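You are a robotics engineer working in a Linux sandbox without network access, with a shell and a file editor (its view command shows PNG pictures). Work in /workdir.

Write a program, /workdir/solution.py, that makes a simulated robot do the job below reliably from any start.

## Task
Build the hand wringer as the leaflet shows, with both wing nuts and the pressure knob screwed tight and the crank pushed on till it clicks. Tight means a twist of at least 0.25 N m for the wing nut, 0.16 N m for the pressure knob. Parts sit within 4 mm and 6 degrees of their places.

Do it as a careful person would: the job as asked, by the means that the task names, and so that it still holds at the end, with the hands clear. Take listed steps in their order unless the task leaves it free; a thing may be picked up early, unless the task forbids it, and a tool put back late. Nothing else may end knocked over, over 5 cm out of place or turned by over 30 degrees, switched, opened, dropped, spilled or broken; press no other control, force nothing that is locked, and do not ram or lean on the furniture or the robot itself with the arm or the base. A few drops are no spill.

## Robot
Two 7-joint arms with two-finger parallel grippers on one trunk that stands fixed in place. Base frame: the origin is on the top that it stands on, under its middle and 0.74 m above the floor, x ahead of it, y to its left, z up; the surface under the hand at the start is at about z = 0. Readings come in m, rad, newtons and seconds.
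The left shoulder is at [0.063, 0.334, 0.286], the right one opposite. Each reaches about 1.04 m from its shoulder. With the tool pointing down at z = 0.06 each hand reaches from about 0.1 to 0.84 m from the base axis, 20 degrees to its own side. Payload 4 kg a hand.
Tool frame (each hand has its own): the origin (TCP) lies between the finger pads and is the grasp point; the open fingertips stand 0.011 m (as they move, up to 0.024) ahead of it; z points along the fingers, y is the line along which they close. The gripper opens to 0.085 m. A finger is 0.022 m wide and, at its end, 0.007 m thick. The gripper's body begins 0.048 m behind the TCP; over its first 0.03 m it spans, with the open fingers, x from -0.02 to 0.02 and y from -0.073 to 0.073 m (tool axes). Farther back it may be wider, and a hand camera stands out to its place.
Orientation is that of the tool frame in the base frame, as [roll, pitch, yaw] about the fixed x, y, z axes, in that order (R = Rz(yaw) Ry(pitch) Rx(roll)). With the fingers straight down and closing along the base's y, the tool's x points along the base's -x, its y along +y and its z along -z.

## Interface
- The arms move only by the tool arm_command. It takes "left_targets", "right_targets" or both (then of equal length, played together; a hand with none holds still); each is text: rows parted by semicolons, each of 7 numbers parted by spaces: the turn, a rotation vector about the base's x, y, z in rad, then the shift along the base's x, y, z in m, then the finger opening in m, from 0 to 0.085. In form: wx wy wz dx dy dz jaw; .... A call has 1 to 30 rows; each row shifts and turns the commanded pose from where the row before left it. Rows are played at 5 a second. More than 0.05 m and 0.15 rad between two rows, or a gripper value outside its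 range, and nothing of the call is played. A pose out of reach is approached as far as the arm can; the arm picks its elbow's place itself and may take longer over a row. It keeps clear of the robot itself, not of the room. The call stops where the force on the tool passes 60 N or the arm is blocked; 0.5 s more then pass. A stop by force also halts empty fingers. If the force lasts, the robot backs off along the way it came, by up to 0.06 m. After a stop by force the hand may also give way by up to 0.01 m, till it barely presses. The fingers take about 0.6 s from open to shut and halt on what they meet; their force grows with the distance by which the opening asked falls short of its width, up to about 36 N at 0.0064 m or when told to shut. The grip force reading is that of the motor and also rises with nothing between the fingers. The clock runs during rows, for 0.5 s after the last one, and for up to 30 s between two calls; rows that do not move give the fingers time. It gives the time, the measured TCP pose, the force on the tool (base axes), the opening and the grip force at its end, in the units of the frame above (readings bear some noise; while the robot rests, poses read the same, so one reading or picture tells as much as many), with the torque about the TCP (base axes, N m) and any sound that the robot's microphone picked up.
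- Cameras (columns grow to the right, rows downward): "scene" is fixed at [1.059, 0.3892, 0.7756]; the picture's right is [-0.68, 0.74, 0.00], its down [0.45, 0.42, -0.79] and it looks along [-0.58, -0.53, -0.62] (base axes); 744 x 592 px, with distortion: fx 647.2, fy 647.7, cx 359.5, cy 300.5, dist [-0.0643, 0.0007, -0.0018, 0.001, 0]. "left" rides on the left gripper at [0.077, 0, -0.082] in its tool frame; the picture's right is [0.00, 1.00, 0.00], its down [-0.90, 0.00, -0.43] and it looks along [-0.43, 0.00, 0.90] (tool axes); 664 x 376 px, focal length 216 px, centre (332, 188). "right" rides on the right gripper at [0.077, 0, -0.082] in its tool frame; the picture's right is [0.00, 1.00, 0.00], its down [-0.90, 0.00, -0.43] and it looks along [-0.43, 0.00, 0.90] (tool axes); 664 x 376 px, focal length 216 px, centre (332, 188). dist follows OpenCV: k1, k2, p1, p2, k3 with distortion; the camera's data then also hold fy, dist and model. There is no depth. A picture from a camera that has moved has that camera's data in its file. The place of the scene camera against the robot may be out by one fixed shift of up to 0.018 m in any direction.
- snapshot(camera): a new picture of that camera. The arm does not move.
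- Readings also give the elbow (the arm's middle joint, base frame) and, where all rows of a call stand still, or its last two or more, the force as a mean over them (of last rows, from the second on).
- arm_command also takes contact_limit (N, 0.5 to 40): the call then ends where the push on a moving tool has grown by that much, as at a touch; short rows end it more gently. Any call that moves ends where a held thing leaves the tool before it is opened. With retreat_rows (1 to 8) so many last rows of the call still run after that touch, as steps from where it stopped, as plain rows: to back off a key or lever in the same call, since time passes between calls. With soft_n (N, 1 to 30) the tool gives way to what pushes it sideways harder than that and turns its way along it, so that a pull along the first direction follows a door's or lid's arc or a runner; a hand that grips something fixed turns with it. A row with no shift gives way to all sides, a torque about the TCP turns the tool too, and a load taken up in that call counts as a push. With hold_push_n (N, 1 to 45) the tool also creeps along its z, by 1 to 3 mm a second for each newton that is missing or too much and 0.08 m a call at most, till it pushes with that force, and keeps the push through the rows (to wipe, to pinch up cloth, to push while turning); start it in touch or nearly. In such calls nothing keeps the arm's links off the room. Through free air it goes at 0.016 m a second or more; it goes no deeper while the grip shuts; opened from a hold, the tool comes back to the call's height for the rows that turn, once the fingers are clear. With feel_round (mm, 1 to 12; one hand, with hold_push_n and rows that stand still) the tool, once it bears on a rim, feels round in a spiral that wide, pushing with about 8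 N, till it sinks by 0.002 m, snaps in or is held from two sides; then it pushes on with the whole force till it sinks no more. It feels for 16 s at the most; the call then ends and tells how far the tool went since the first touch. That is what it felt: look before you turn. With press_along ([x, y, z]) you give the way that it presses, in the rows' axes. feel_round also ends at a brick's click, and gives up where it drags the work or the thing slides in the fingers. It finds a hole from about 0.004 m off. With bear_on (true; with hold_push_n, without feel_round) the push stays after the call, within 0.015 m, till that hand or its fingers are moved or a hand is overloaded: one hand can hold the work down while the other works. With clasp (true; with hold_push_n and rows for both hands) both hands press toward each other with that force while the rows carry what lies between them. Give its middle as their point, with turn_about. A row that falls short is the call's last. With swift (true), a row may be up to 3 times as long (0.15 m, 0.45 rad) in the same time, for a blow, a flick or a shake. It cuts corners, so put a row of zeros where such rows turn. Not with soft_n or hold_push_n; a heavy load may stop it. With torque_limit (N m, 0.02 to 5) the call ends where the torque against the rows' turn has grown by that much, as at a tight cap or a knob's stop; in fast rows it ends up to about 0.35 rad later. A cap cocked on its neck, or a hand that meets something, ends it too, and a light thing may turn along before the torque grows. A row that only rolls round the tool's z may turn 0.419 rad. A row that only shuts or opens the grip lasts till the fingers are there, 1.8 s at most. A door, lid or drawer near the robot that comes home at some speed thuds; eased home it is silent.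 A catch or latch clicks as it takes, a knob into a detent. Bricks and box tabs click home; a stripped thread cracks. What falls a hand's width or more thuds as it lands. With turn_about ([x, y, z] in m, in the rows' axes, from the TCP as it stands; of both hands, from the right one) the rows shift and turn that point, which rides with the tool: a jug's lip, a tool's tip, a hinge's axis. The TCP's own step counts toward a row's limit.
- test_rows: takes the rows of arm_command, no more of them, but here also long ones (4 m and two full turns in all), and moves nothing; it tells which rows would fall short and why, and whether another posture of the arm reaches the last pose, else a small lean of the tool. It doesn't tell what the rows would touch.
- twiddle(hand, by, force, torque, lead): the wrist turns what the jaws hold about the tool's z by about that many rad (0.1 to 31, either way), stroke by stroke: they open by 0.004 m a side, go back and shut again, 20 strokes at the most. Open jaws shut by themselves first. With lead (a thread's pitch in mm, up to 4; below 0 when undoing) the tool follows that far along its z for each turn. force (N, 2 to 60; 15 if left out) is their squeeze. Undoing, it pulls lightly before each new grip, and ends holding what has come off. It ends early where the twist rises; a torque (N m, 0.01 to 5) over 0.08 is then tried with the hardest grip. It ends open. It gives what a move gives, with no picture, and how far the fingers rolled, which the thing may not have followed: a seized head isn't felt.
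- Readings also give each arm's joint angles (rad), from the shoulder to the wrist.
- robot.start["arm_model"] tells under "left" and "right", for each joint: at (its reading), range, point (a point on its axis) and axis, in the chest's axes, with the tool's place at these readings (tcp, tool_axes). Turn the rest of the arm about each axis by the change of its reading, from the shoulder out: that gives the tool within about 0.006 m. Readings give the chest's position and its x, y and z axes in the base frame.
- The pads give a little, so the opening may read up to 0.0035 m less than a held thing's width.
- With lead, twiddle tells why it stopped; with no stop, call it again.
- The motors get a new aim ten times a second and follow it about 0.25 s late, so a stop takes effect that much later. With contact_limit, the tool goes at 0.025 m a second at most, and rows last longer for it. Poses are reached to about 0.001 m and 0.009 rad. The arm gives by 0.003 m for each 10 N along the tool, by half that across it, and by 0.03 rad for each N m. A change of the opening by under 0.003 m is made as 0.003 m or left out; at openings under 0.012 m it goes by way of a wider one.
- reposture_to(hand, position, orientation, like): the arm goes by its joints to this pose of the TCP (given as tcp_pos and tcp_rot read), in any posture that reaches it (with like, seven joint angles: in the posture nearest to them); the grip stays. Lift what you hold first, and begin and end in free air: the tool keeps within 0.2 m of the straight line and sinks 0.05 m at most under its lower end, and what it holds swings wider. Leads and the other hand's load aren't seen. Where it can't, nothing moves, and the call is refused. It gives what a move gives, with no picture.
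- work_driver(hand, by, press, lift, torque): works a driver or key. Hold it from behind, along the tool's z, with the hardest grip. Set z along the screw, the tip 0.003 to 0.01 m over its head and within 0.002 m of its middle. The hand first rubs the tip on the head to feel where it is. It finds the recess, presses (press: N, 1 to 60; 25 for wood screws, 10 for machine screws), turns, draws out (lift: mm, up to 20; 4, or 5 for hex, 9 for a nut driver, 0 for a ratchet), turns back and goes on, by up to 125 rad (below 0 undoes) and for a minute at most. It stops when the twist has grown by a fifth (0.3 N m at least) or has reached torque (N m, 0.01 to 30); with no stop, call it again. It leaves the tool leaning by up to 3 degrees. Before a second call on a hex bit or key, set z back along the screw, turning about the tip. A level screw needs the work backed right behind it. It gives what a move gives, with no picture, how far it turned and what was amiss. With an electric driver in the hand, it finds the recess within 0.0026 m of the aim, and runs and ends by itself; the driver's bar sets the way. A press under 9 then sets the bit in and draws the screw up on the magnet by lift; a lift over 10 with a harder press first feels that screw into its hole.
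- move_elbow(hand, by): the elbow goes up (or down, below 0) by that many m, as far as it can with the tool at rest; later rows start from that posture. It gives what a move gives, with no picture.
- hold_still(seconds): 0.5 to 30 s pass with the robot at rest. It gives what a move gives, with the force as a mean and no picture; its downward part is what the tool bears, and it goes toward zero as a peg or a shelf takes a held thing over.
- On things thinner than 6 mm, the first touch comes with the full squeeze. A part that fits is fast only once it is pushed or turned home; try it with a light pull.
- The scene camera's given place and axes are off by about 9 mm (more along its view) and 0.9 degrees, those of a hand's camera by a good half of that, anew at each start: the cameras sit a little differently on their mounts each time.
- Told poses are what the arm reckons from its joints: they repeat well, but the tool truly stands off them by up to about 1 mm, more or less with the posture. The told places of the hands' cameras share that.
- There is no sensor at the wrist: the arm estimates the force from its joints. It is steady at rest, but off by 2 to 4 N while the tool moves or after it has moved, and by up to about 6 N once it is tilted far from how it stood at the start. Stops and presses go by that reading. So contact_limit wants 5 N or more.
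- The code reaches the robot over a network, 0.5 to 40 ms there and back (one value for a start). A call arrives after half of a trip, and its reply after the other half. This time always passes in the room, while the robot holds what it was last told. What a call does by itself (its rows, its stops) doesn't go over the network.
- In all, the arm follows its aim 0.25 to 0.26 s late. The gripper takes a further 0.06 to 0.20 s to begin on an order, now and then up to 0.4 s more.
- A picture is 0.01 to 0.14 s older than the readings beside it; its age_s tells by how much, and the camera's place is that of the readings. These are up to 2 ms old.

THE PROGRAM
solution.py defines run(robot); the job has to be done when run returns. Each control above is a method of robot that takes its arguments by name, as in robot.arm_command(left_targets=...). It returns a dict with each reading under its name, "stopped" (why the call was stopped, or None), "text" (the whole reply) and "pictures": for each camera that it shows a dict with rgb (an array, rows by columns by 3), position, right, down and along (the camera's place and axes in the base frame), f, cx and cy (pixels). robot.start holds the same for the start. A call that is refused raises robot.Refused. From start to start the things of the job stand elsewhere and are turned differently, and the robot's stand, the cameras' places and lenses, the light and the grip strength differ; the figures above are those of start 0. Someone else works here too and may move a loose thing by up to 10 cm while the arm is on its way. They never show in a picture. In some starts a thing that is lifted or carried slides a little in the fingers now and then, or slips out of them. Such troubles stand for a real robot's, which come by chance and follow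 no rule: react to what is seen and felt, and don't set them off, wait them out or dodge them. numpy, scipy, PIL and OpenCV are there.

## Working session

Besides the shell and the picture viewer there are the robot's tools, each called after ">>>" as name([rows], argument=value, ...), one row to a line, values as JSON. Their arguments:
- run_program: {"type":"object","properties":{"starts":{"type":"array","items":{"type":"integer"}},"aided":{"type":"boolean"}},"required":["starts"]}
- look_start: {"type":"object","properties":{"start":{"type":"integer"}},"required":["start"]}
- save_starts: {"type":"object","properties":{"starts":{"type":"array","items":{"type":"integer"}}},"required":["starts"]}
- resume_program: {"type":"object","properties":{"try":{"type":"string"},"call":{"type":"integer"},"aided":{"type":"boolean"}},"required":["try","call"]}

Start 0 reads:
clock: 0.0
left_tcp_pos: [0.4596, 0.0009, 0.388]
left_tcp_rot: [3.141, 0.0, 3.141]
left_wrist_force: [0.0, 0.0, 0.0]
left_ft_torque: [0.0, 0.0, 0.0]
left_grip_width: 0.0851
left_gripper_force: 0.1
left_joint angles: [0.627, 0.52, -0.127, 0.909, 0.063, 1.717, 2.414]
left_elbow: [0.232, 0.2122, 0.6519]
right_tcp_pos: [0.413, -0.4721, 0.3675]
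right_tcp_rot: [-3.141, 0.002, -3.14]
right_wrist_force: [0.0, 0.0, 0.0]
right_ft_torque: [0.0, 0.0, 0.0]
right_grip_width: 0.0851
right_gripper_force: 0.2
right_joint angles: [0.387, 0.208, 0.977, 1.513, -0.173, 1.511, -2.55]
right_elbow: [0.148, -0.3028, 0.6969]
chest position: [-0.0, 0.0001, 0.2859]
chest axes: [[1.0, 0.0004, 0.0], [-0.0004, 1.0, 0.0], [0.0, 0.0, 1.0]]
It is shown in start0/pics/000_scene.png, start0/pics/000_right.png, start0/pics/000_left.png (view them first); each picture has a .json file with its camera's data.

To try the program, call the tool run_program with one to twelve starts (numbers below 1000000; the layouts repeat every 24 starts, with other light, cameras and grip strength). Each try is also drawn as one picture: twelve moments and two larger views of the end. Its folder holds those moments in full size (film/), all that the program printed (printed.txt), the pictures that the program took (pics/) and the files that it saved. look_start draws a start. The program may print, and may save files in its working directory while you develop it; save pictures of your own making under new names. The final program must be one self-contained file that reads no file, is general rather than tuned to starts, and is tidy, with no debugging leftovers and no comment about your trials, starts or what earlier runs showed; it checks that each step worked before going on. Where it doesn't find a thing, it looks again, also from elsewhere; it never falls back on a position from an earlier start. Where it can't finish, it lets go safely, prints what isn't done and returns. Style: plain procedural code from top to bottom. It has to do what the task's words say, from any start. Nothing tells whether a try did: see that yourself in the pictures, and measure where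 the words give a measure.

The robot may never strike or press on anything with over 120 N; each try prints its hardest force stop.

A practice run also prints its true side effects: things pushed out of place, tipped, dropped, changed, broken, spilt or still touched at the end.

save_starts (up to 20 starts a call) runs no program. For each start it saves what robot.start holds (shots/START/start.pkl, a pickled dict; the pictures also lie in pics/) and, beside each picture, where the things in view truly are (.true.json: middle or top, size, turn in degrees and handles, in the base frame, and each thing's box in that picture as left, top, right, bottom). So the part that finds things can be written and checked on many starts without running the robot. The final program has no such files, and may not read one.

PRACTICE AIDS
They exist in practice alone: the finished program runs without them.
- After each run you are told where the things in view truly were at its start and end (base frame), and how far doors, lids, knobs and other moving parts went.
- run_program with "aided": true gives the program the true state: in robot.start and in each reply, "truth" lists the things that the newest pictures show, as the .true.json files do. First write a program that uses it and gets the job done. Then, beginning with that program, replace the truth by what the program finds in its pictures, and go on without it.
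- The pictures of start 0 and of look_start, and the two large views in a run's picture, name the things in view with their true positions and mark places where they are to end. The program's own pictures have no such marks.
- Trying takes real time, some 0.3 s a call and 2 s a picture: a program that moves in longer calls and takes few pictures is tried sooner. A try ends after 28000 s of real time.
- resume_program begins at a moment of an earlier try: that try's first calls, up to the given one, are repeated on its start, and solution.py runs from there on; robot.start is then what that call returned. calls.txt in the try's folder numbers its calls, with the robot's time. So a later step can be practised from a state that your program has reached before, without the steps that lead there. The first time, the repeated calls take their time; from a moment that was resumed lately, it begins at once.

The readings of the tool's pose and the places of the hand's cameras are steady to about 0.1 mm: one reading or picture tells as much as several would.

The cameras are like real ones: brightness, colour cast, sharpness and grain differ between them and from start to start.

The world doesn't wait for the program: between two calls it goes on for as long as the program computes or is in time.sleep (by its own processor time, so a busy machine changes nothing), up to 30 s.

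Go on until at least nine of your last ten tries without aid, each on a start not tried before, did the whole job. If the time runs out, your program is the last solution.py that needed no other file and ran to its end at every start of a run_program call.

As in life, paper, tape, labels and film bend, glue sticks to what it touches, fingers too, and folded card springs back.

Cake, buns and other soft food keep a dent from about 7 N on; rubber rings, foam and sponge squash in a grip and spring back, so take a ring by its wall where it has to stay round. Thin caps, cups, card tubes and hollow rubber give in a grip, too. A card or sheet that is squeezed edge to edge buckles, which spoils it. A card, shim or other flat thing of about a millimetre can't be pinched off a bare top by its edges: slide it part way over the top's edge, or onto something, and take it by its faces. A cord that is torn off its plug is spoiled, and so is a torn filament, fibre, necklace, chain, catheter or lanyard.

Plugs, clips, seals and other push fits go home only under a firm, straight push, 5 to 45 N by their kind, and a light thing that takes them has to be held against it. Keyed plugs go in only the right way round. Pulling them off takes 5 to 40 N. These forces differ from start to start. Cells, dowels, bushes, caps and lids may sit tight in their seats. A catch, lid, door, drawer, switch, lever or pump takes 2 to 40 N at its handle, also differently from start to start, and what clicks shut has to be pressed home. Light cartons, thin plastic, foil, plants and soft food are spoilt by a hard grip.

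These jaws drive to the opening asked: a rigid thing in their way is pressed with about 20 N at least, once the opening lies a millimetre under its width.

```bash
cd /workdir; ls -laR . | head -50; cat start0/pics/*.json; nproc; free -g
```

```text
.:
total 16
drwxr-xr-x  4 agent agent 4096 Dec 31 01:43 .
drwxr-xr-x 22 root  root  4096 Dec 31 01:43 ..
drwxr-xr-x  2 agent agent 4096 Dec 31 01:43 pics
drwxr-xr-x  3 agent agent 4096 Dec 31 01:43 start0

./pics:
total 8
drwxr-xr-x 2 agent agent 4096 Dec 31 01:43 .
drwxr-xr-x 4 agent agent 4096 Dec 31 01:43 ..

./start0:
total 12
drwxr-xr-x 3 agent agent 4096 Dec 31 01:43 .
drwxr-xr-x 4 agent agent 4096 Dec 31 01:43 ..
drwxr-xr-x 2 agent agent 4096 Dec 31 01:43 pics

./start0/pics:
total 1520
drwxr-xr-x 2 agent agent   4096 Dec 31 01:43 .
drwxr-xr-x 3 agent agent   4096 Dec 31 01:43 ..
-rw-r--r-- 1 agent agent    197 Jan  1  1970 000_left.json
-rw-r--r-- 1 agent agent 389264 Jan  1  1970 000_left.png
-rw-r--r-- 1 agent agent    195 Jan  1  1970 000_right.json
-rw-r--r-- 1 agent agent 405074 Jan  1  1970 000_right.png
-rw-r--r-- 1 agent agent    275 Jan  1  1970 000_scene.json
-rw-r--r-- 1 agent agent 736688 Jan  1  1970 000_scene.png
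{"position": [0.3821, -0.0004, 0.4694], "right": [-0.0001, 1.0, 0.0013], "down": [0.9029, -0.0005, 0.4298], "along": [0.4298, 0.0012, -0.9029], "f": 215.6, "cx": 332.0, "cy": 188.0, "age_s": 0.017}{"position": [0.3352, -0.4726, 0.4479], "right": [-0.0012, 1.0, 0.001], "down": [0.9022, 0.0006, 0.4315], "along": [0.4315, 0.0015, -0.9022], "f": 215.6, "cx": 332.0, "cy": 188.0, "age_s": 0.026}{"position": [1.059, 0.3892, 0.7756], "right": [-0.6774, 0.7356, 0.0], "down": [0.4532, 0.4174, -0.7876], "along": [-0.5794, -0.5336, -0.6161], "f": 647.2, "cx": 359.5, "cy": 300.5, "fy": 647.7, "dist": [-0.0643, 0.0007, -0.0018, 0.001, 0], "model": "radial", "age_s": 0.044}2
               total        used        free      shared  buff/cache   available
Mem:               3           0           3           0           0           3
Swap:              0           0           0
```

View /workdir/start0/pics/000_scene.png

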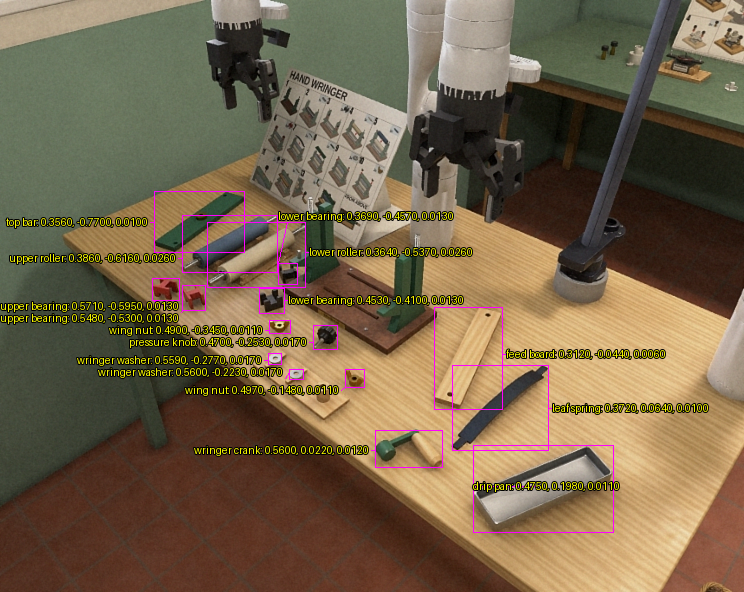

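View /workdir/start0/pics/000_right.png

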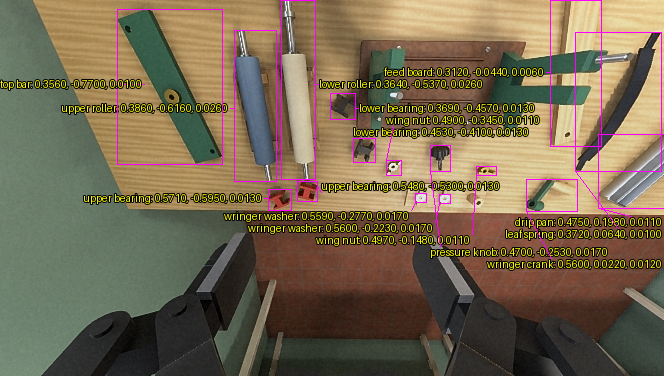

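View /workdir/start0/pics/000_left.png

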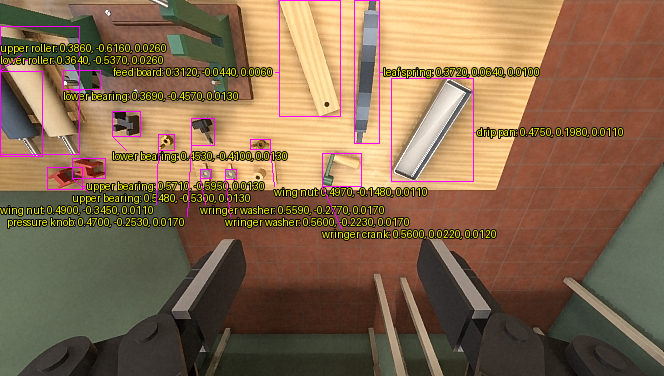

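>>> save_starts(starts=[0,1,2,3,4,5,6,7,8,9,10,11])

```text
shots/0: start.pkl, pics/000_scene.true.json, pics/000_right.true.json, pics/000_left.true.json
shots/1: start.pkl, pics/000_scene.true.json, pics/000_right.true.json, pics/000_left.true.json
shots/2: start.pkl, pics/000_scene.true.json, pics/000_right.true.json, pics/000_left.true.json
shots/3: start.pkl, pics/000_scene.true.json, pics/000_right.true.json, pics/000_left.true.json
shots/4: start.pkl, pics/000_scene.true.json, pics/000_right.true.json, pics/000_left.true.json
shots/5: start.pkl, pics/000_scene.true.json, pics/000_right.true.json, pics/000_left.true.json
shots/6: start.pkl, pics/000_scene.true.json, pics/000_right.true.json, pics/000_left.true.json
shots/7: start.pkl, pics/000_scene.true.json, pics/000_right.true.json, pics/000_left.true.json
shots/8: start.pkl, pics/000_scene.true.json, pics/000_right.true.json, pics/000_left.true.json
shots/9: start.pkl, pics/000_scene.true.json, pics/000_right.true.json, pics/000_left.true.json
shots/10: start.pkl, pics/000_scene.true.json, pics/000_right.true.json, pics/000_left.true.json
shots/11: start.pkl, pics/000_scene.true.json, pics/000_right.true.json, pics/000_left.true.json
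```

```bash
cd /workdir; ls -R shots | head -40; cat shots/0/pics/*scene.true.json; python3 -V; pip list 2>/dev/null
```

```text
shots:
0
1
10
11
2
3
4
5
6
7
8
9

shots/0:
pics
start.pkl

shots/0/pics:
000_left.json
000_left.png
000_left.true.json
000_right.json
000_right.png
000_right.true.json
000_scene.json
000_scene.png
000_scene.true.json

shots/1:
pics
start.pkl

shots/1/pics:
000_left.json
000_left.png
000_left.true.json
000_right.json
000_right.png
000_right.true.json
{"time_s": 0.0, "things": [{"name": "drip pan", "centre": [0.475, 0.198, 0.011], "size": [0.2, 0.058, 0.022], "yaw": 157.0, "tilt": 0, "foot_top_z": [0.0, 0.022], "box": [473, 445, 613, 532]}, {"name": "lower bearing", "centre": [0.453, -0.41, 0.013], "size": [0.03, 0.037, 0.026], "yaw": 70.0, "tilt": 0, "foot_top_z": [0.0, 0.026], "box": [259, 288, 284, 313]}, {"name": "upper bearing", "centre": [0.571, -0.595, 0.013], "size": [0.03, 0.037, 0.026], "yaw": 24.0, "tilt": 0, "foot_top_z": [0.0, 0.026], "box": [152, 278, 179, 300]}, {"name": "lower bearing", "centre": [0.369, -0.457, 0.013], "size": [0.03, 0.037, 0.026], "yaw": -27.0, "tilt": 0, "foot_top_z": [0.0, 0.026], "box": [278, 263, 297, 284]}, {"name": "upper bearing", "centre": [0.548, -0.53, 0.013], "size": [0.03, 0.037, 0.026], "yaw": 165.0, "tilt": 0, "foot_top_z": [0.0, 0.026], "box": [182, 285, 205, 310]}, {"name": "lower roller", "centre": [0.364, -0.537, 0.026], "size": [0.04, 0.04, 0.294], "yaw": 93.0, "tilt": 90, "foot_top_z": [0.005, 0.047], "box": [207, 222, 305, 287]}, {"name": "upper roller", "centre": [0.386, -0.616, 0.026], "size": [0.04, 0.04, 0.26], "yaw": 93.0, "tilt": 90, "foot_top_z": [0.005, 0.047], "box": [182, 215, 277, 272]}, {"name": "leaf spring", "centre": [0.372, 0.064, 0.01], "size": [0.248, 0.024, 0.019], "yaw":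 178.0, "tilt": 0, "foot_top_z": [0.0, 0.019], "box": [452, 365, 548, 450]}, {"name": "top bar", "centre": [0.356, -0.77, 0.01], "size": [0.256, 0.056, 0.02], "yaw": 15.0, "tilt": 0, "foot_top_z": [0.0, 0.02], "box": [154, 191, 244, 252]}, {"name": "wringer washer", "centre": [0.559, -0.277, 0.017], "size": [0.022, 0.022, 0.002], "yaw": 89.0, "tilt": 0, "foot_top_z": [0.016, 0.019], "box": [268, 353, 281, 364]}, {"name": "wringer washer", "centre": [0.56, -0.223, 0.017], "size": [0.022, 0.022, 0.002], "yaw": 89.0, "tilt": 0, "foot_top_z": [0.016, 0.019], "box": [289, 369, 303, 379]}, {"name": "feed board", "centre": [0.312, -0.044, 0.006], "size": [0.256, 0.044, 0.011], "yaw": -162.0, "tilt": 0, "foot_top_z": [0.0, 0.011], "box": [434, 307, 502, 409]}, {"name": "wing nut", "centre": [0.497, -0.148, 0.011], "size": [0.038, 0.018, 0.021], "yaw": 93.0, "tilt": 0, "foot_top_z": [0.0, 0.021], "box": [345, 369, 364, 387]}, {"name": "wing nut", "centre": [0.49, -0.345, 0.011], "size": [0.038, 0.018, 0.021], "yaw": 140.0, "tilt": 0, "foot_top_z": [0.0, 0.021], "box": [269, 320, 290, 333]}, {"name": "pressure knob", "centre": [0.47, -0.253, 0.017], "size": [0.034, 0.034, 0.05], "yaw": 14.0, "tilt": 90, "foot_top_z": [0.0, 0.034], "box": [313, 325, 337, 349]}, {"name": "wringer crank", "centre": [0.56, 0.022, 0.012], "size": [0.077, 0.025, 0.068], "yaw": 163.0, "tilt": 90, "foot_top_z": [-0.002, 0.025], "box": [375, 430, 442, 467]}]}Python 3.13.15
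```

>>> save_starts(starts=[12,13,14,15,16,17,18,19,20,21,22,23])

```text
shots/12: start.pkl, pics/000_scene.true.json, pics/000_right.true.json, pics/000_left.true.json
shots/13: start.pkl, pics/000_scene.true.json, pics/000_right.true.json, pics/000_left.true.json
shots/14: start.pkl, pics/000_scene.true.json, pics/000_right.true.json, pics/000_left.true.json
shots/15: start.pkl, pics/000_scene.true.json, pics/000_right.true.json, pics/000_left.true.json
shots/16: start.pkl, pics/000_scene.true.json, pics/000_right.true.json, pics/000_left.true.json
shots/17: start.pkl, pics/000_scene.true.json, pics/000_right.true.json, pics/000_left.true.json
shots/18: start.pkl, pics/000_scene.true.json, pics/000_right.true.json, pics/000_left.true.json
shots/19: start.pkl, pics/000_scene.true.json, pics/000_right.true.json, pics/000_left.true.json
shots/20: start.pkl, pics/000_scene.true.json, pics/000_right.true.json, pics/000_left.true.json
shots/21: start.pkl, pics/000_scene.true.json, pics/000_right.true.json, pics/000_left.true.json
shots/22: start.pkl, pics/000_scene.true.json, pics/000_right.true.json, pics/000_left.true.json
shots/23: start.pkl, pics/000_scene.true.json, pics/000_right.true.json, pics/000_left.true.json
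```

View /workdir/shots/0/pics/000_scene.png

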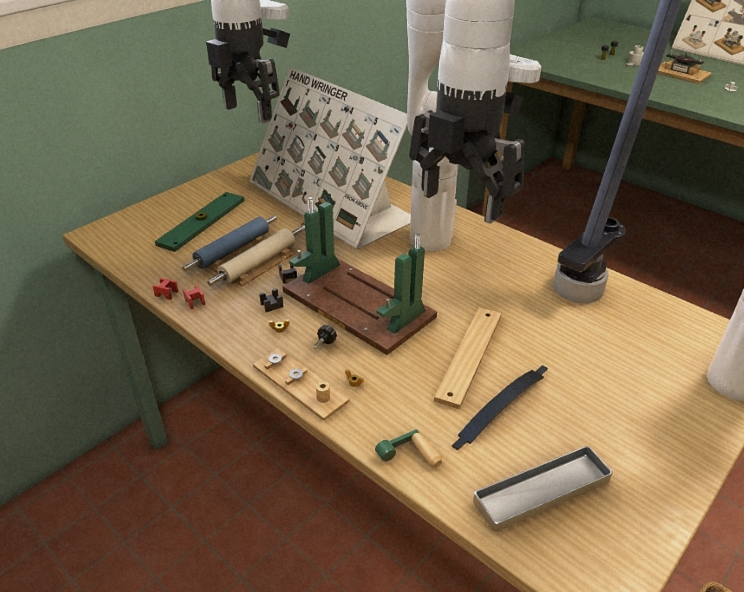

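```bash
cd /workdir; mkdir -p v; cat > mont.py <<'E'
import cv2,numpy as np,sys
def mont(files,cols,out,scale=1.0,labels=None):
    ims=[cv2.imread(f) if isinstance(f,str) else f for f in files]
    ims=[cv2.resize(i,None,fx=scale,fy=scale,interpolation=cv2.INTER_AREA if scale<1 else cv2.INTER_CUBIC) for i in ims]
    h=max(i.shape[0] for i in ims);w=max(i.shape[1] for i in ims)
    rows=(len(ims)+cols-1)//cols
    M=np.zeros((rows*h,cols*w,3),np.uint8)
    for k,i in enumerate(ims):
        if labels: cv2.putText(i,str(labels[k]),(5,20),0,0.6,(0,255,255),2)
        M[k//cols*h:k//cols*h+i.shape[0],k%cols*w:k%cols*w+i.shape[1]]=i
    cv2.imwrite(out,M)
E
python3 -c "
from mont import *
for j in range(4):
    r=list(range(6*j,6*j+6))
    mont([f'shots/{i}/pics/000_scene.png' for i in r],3,f'v/m{j}.png',0.9,r)
"
```

```text
(no output)
```

View /workdir/v/m0.png

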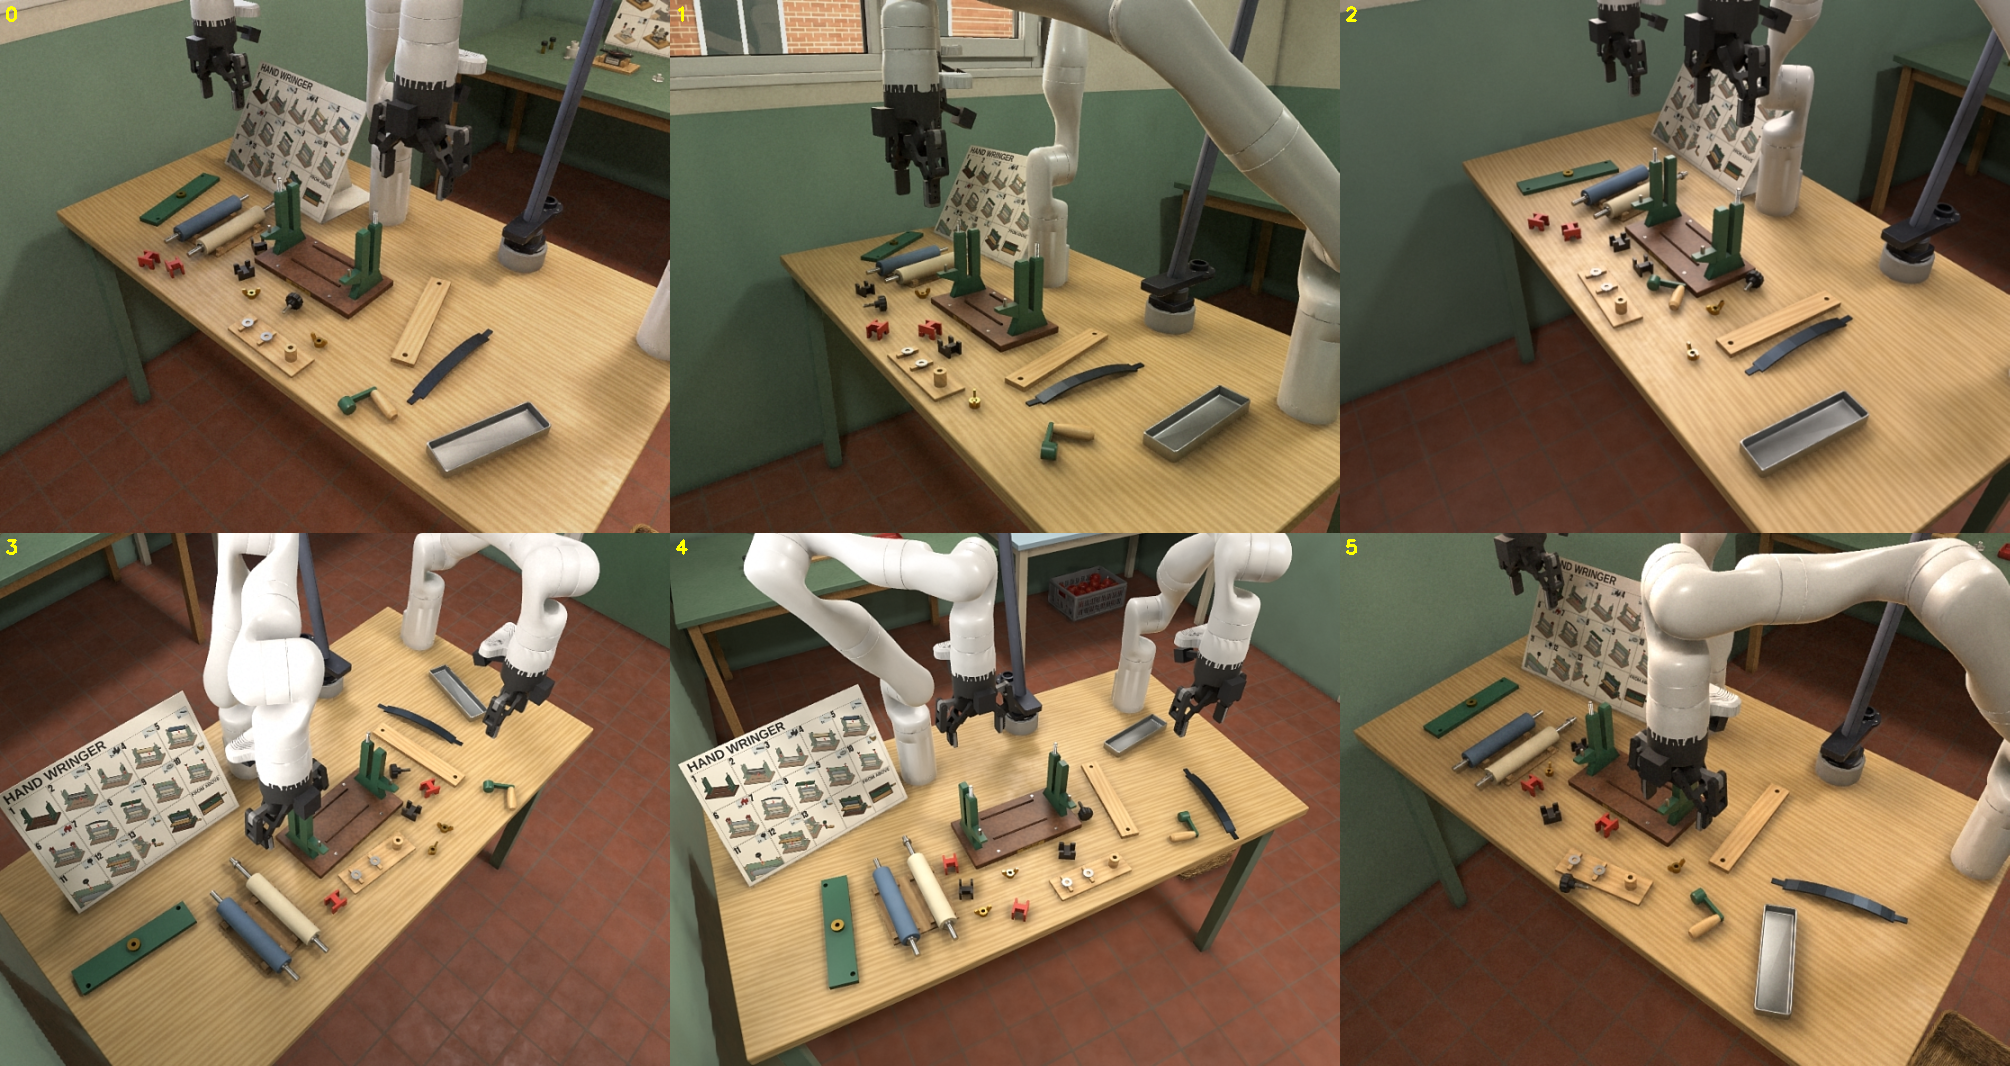

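View /workdir/v/m1.png

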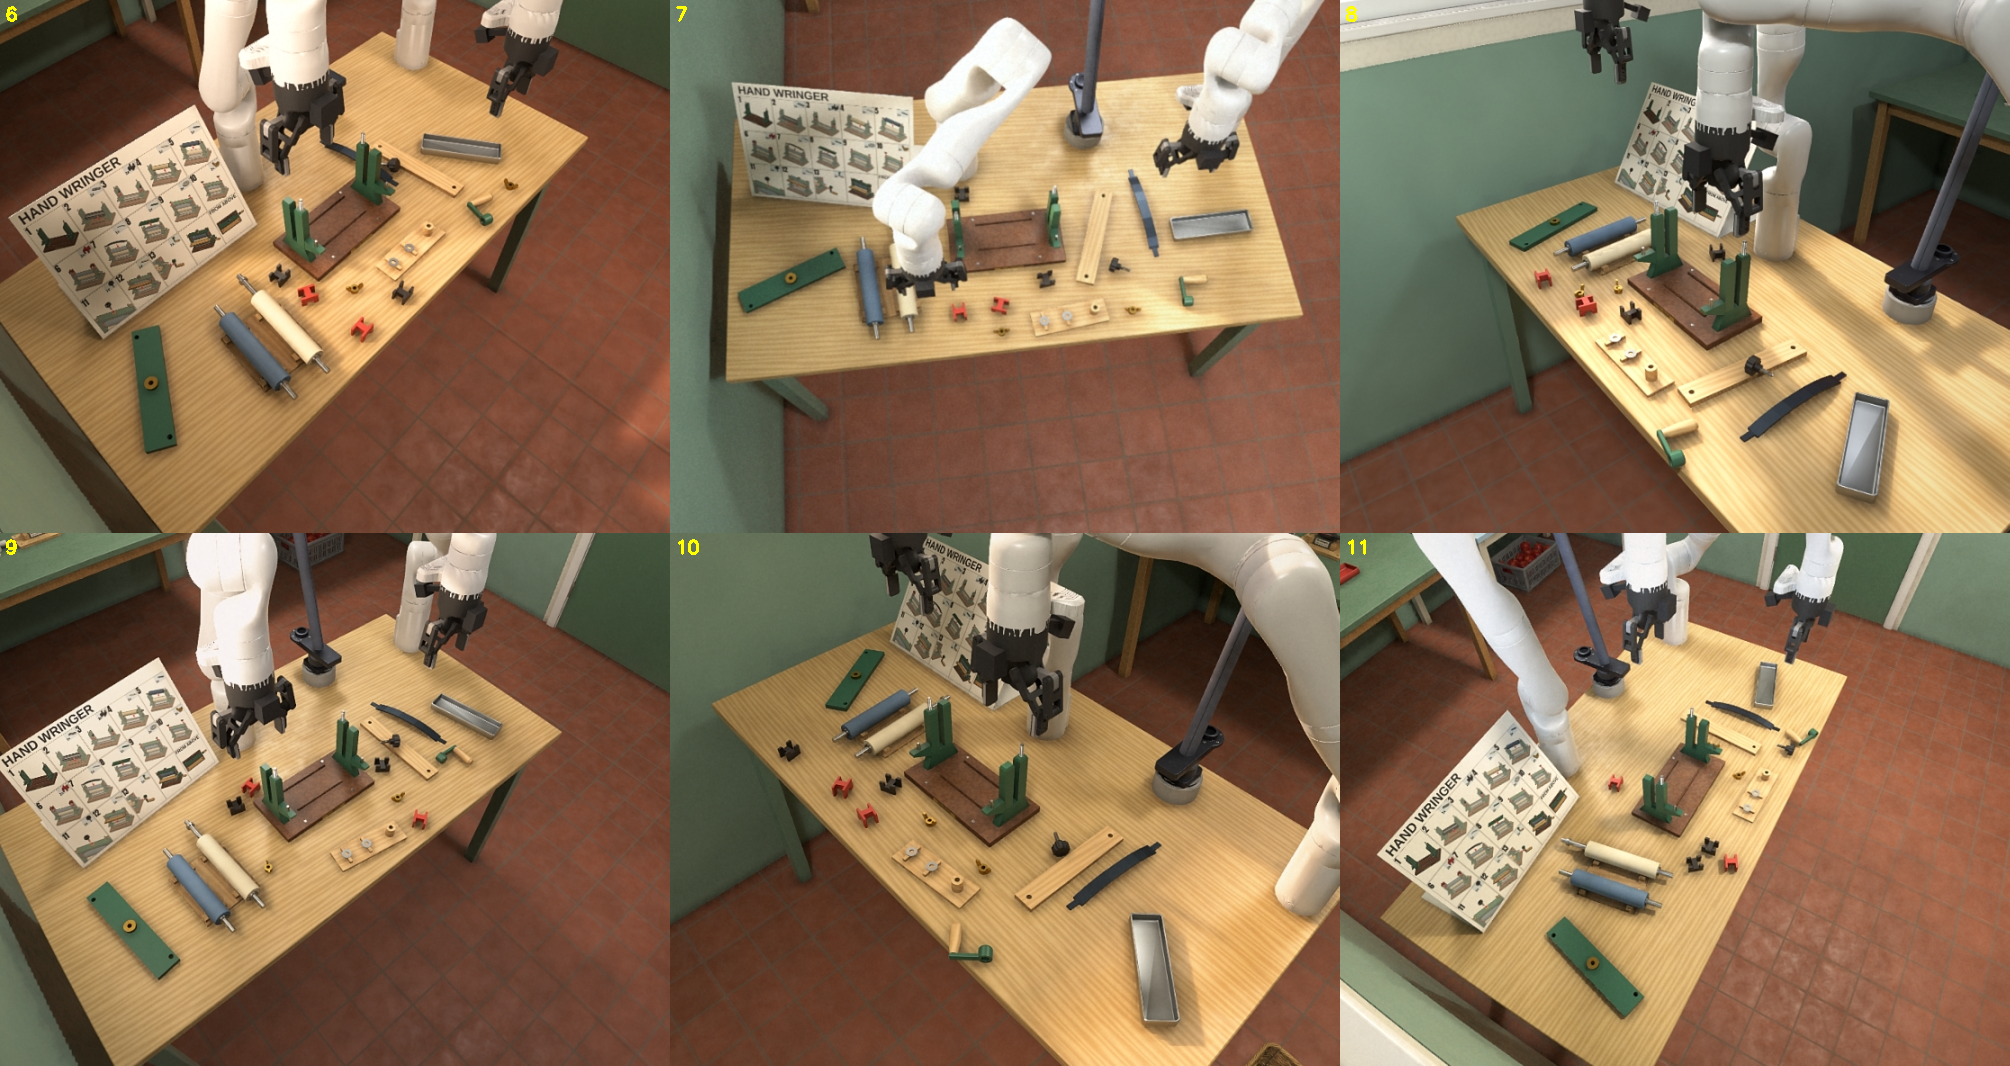

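View /workdir/v/m2.png

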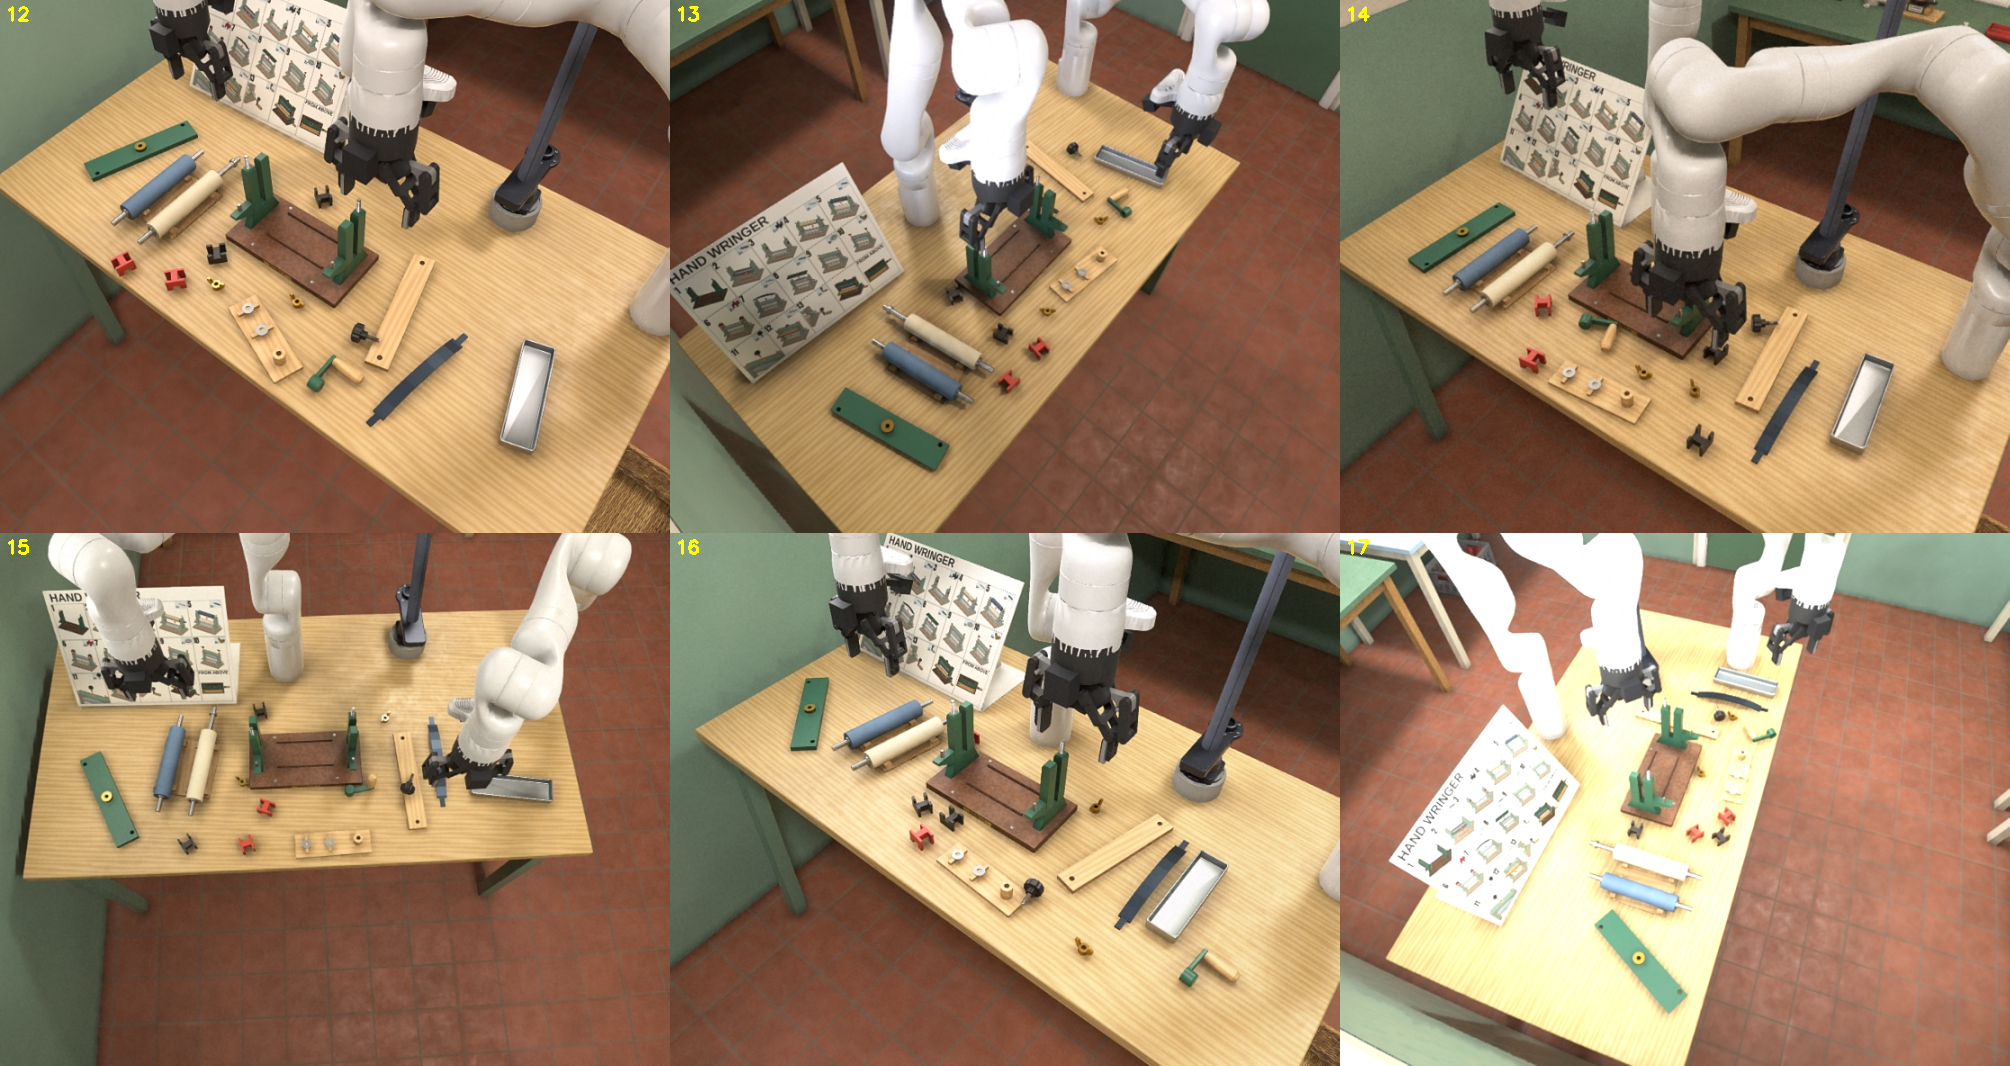

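View /workdir/v/m3.png

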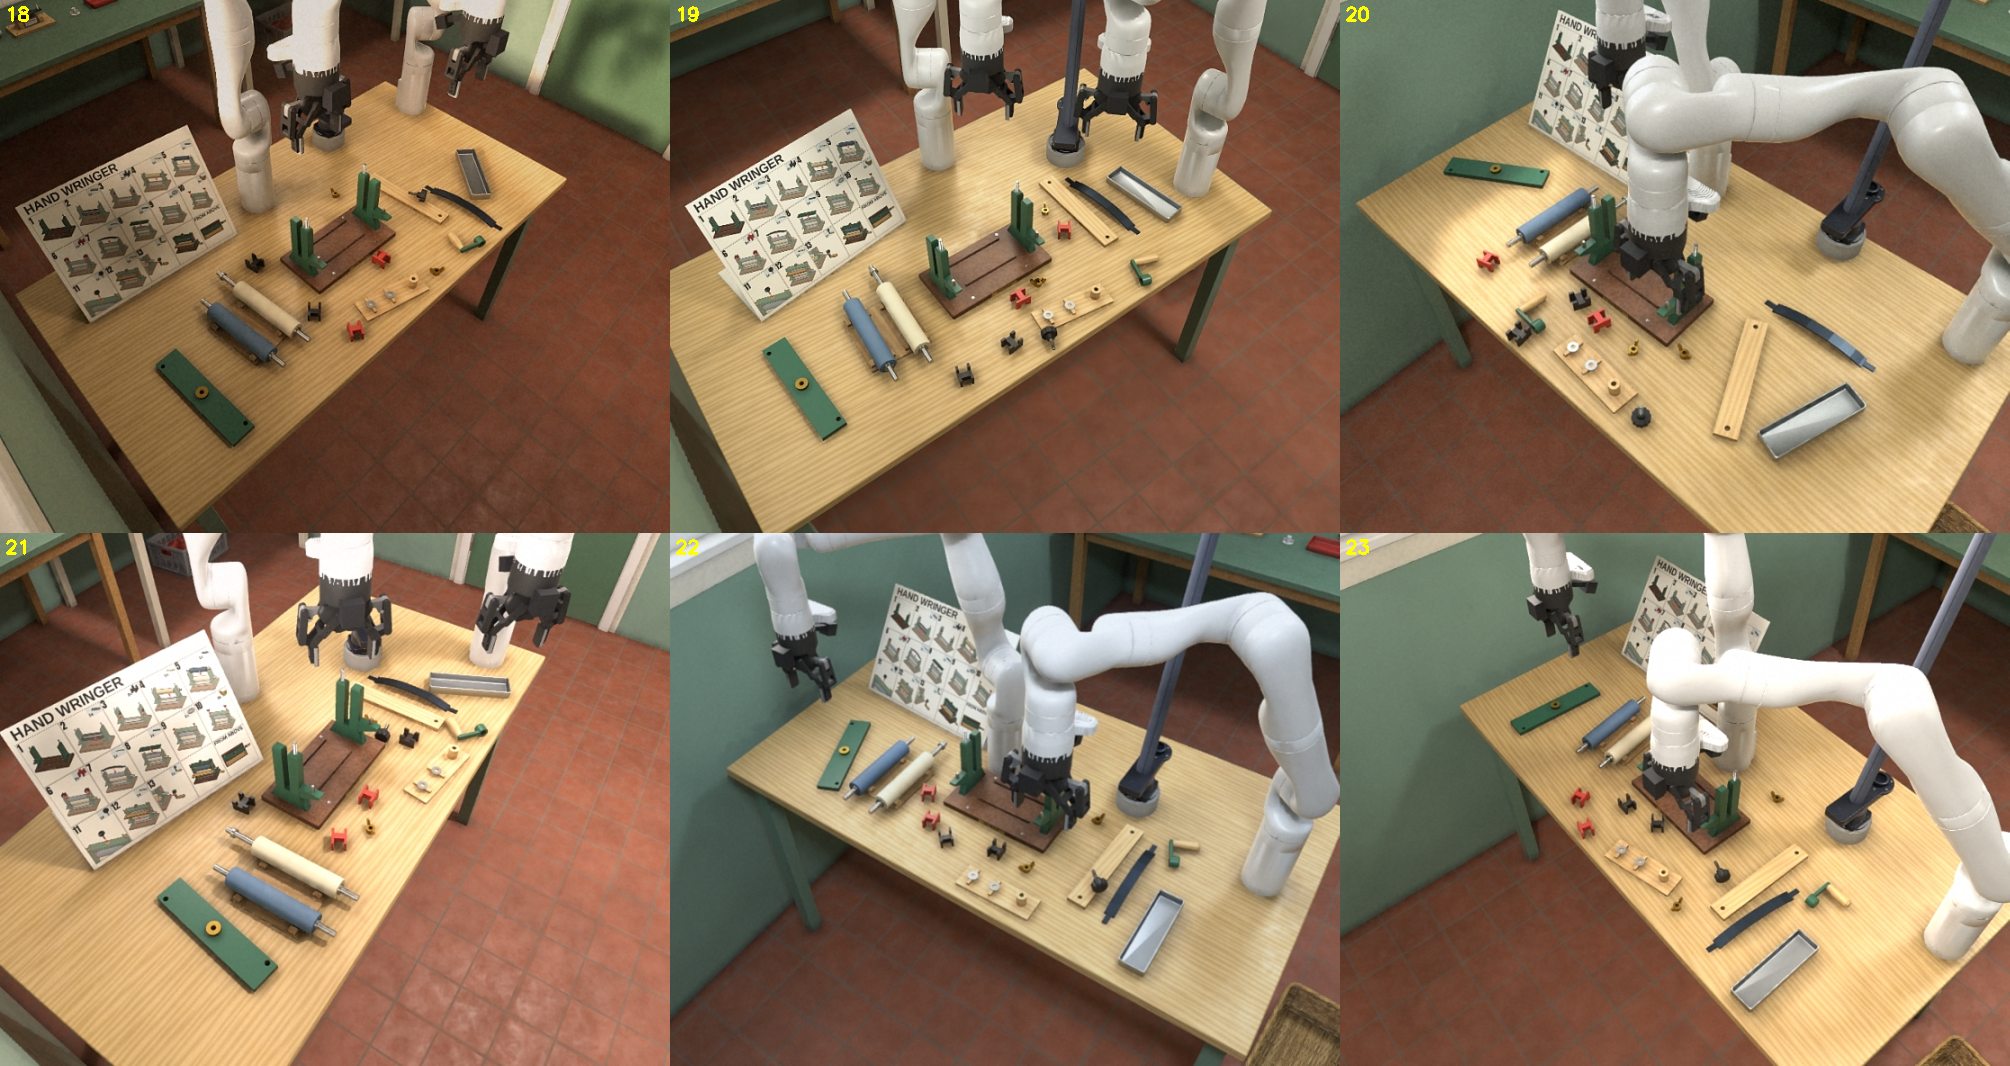

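```bash
cd /workdir; cat > tr.py <<'E'
import json,glob,pickle
def truth(i):
    out=[]
    for c in ('scene','left','right'):
        for t in json.load(open(f'shots/{i}/pics/000_{c}.true.json'))['things']:
            if not any(o['name']==t['name'] and o['centre']==t['centre'] for o in out): out.append(t)
    return out
E
python3 -c "
from tr import *
import numpy as np
T=[truth(i) for i in range(24)]
names=sorted({t['name'] for x in T for t in x})
print([len(x) for x in T])
for n in names:
    a=[(i,t) for i,x in enumerate(T) for t in x if t['name']==n]
    c=np.array([t['centre'] for i,t in a])
    print(n,len(a),c.min(0),c.max(0),{tuple(t['size']) for i,t in a},{t['tilt'] for i,t in a})
    print('   yaw',[int(t['yaw']) for i,t in a])
    if n in('pressure knob','wringer crank'): print([(i,t['centre'],t['tilt']) for i,t in a])
"
```

```text
[16, 16, 16, 16, 16, 16, 16, 16, 16, 16, 16, 16, 16, 16, 16, 16, 16, 16, 16, 16, 16, 16, 16, 16]
drip pan 24 [0.124 0.107 0.011] [0.488 0.283 0.011] {(0.2, 0.058, 0.022)} {0}
   yaw [157, 3, 176, -18, 102, -152, -148, -89, -148, 12, 44, -73, 17, -169, 6, -99, 179, -137, 139, 52, -19, -108, 1, 2]
feed board 24 [ 0.197 -0.067  0.006] [0.414 0.056 0.006] {(0.256, 0.044, 0.011)} {0}
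   yaw [-162, 12, 179, -177, 170, -175, -176, -21, -6, 180, 178, 175, -167, 172, -173, -177, 165, 43, -175, -136, -156, -135, 177, -180]
leaf spring 24 [ 0.163 -0.108  0.01 ] [0.482 0.275 0.01 ] {(0.248, 0.024, 0.019)} {0}
   yaw [178, 175, -179, -169, -10, -72, -177, -176, -180, 12, 175, -180, 170, -176, -178, 180, 179, -134, -176, -130, -88, -135, -180, 176]
lower bearing 47 [ 0.151 -0.659  0.013] [0.694 0.027 0.013] {(0.03, 0.037, 0.026)} {0}
   yaw [70, -27, 4, -167, 174, -99, 102, -114, -30, 59, 69, 7, -173, 174, -172, 153, -2, 166, 143, -77, 22, 97, -50, -36, 48, 104, -114, 84, -90, -58, -79, 154, -5, 46, -174, -135, -81, 117, 51, 98, -114, 142, 138, 97, 136, -3, -42]
lower roller 24 [ 0.205 -0.579  0.026] [ 0.598 -0.259  0.026] {(0.04, 0.04, 0.294)} {90}
   yaw [93, 100, 102, 90, 90, 90, 85, 95, 92, 93, 95, 100, 90, 99, 89, 80, 79, 135, 96, 131, 88, 137, 90, 101]
pressure knob 24 [ 0.205 -0.411  0.012] [0.601 0.14  0.028] {(0.034, 0.034, 0.05)} {90, 180, 70}
   yaw [14, -14, 24, 51, 170, 115, -95, 61, 105, -122, -121, -173, 104, -106, 126, 156, 98, 76, -152, 111, 138, 146, 48, -109]
[(0, [0.47, -0.253, 0.017], 90), (1, [0.481, -0.411, 0.017], 90), (2, [0.308, -0.118, 0.017], 90), (3, [0.345, -0.09, 0.017], 90), (4, [0.372, -0.027, 0.017], 90), (5, [0.594, -0.219, 0.017], 90), (6, [0.298, -0.063, 0.012], 70), (7, [0.394, 0.023, 0.017], 90), (8, [0.384, -0.036, 0.028], 90), (9, [0.344, -0.04, 0.028], 90), (10, [0.31, -0.062, 0.017], 90), (11, [0.59, 0.026, 0.017], 90), (12, [0.428, -0.066, 0.017], 90), (13, [0.241, 0.094, 0.017], 90), (14, [0.205, -0.017, 0.017], 90), (15, [0.42, -0.04, 0.028], 90), (16, [0.448, -0.098, 0.016], 90), (17, [0.24, 0.14, 0.017], 90), (18, [0.363, -0.015, 0.028], 90), (19, [0.584, 0.027, 0.017], 90), (20, [0.601, -0.036, 0.025], 180), (21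, [0.291, -0.023, 0.017], 90), (22, [0.276, 0.037, 0.028], 90), (23, [0.316, -0.093, 0.017], 90)]
roller rest 1 [ 0.41  -0.58   0.008] [ 0.41  -0.58   0.008] {(0.144, 0.15, 0.016)} {0}
   yaw [90]
top bar 24 [ 0.254 -0.821  0.01 ] [ 0.787 -0.366  0.01 ] {(0.256, 0.056, 0.02)} {0}
   yaw [15, -147, 175, 82, -11, 1, -30, 111, -164, 8, -148, -14, -20, 13, -4, 26, -137, -163, 3, -132, 121, -143, -157, -2]
upper bearing 48 [ 0.197 -0.595  0.013] [0.605 0.024 0.013] {(0.03, 0.037, 0.026)} {0}
   yaw [24, 165, -55, 26, -103, -142, -7, 158, 76, 50, -179, -91, -175, -26, 94, -21, 167, -103, -165, -145, 171, -59, 13, 29, -131, -106, -6, -101, -172, 129, -73, 159, 175, 169, 7, 104, 60, -83, 39, -82, -163, -106, -131, 75, -63, -76, -15, 113]
upper roller 24 [ 0.237 -0.658  0.026] [ 0.668 -0.303  0.026] {(0.04, 0.04, 0.26)} {90}
   yaw [93, 100, 102, 90, 90, 90, 85, 95, 92, 93, 95, 100, 90, 99, 89, 80, 79, 135, 96, 131, 88, 137, 90, 101]
wing nut 48 [ 0.068 -0.504  0.011] [0.561 0.175 0.011] {(0.038, 0.018, 0.021)} {0}
   yaw [93, 140, -10, -124, -4, 84, -82, 25, -94, -102, -144, 161, -122, 4, -99, 91, 33, 67, 154, -103, -86, 94, -167, 47, -78, 82, -145, -133, 86, -125, -131, -42, -8, -99, -176, 19, -128, -2, -167, 110, -163, 80, -145, 6, -37, 154, -82, -167]
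wringer crank 24 [ 0.096 -0.341  0.012] [0.61  0.23  0.034] {(0.077, 0.025, 0.068)} {0, 90}
   yaw [163, -139, 131, 38, -14, 74, 162, 177, -105, 88, -46, -114, 180, 167, 112, 101, 174, -97, -109, -153, -93, -85, -156, -179]
[(0, [0.56, 0.022, 0.012], 90), (1, [0.439, 0.179, 0.012], 90), (2, [0.461, -0.189, 0.012], 90), (3, [0.56, 0.022, 0.012], 90), (4, [0.518, 0.148, 0.012], 90), (5, [0.5, -0.014, 0.012], 90), (6, [0.559, -0.014, 0.012], 90), (7, [0.471, 0.192, 0.012], 90), (8, [0.581, 0.0, 0.012], 90), (9, [0.489, 0.062, 0.012], 90), (10, [0.579, -0.017, 0.012], 90), (11, [0.61, 0.109, 0.012], 90), (12, [0.528, -0.058, 0.012], 90), (13, [0.443, 0.04, 0.012], 90), (14, [0.406, -0.269, 0.012], 90), (15, [0.422, -0.159, 0.034], 0), (16, [0.391, 0.218, 0.012], 90), (17, [0.349, 0.221, 0.012], 90), (18, [0.548, -0.036, 0.012], 90), (19, [0.359, 0.23, 0.012], 90), (20, [0.572, -0.341, 0.012], 90), (21, [0.308, 0.171, 0.012], 90), (22, [0.096, 0.163, 0.012], 90), (23, [0.187, 0.113, 0.012], 90)]
wringer washer 48 [ 0.403 -0.372  0.017] [0.59  0.076 0.017] {(0.022, 0.022, 0.002)} {0}
   yaw [89, 89, 91, 91, 85, 85, 84, 84, 90, 90, 103, 103, 90, 90, 96, 96, 90, 90, 81, 81, 96, 96, 89, 89, 69, 69, 82, 82, 96, 96, 92, 92, 86, 86, 138, 138, 77, 77, 126, 126, 85, 85, 128, 128, 91, 91, 105, 105]
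```

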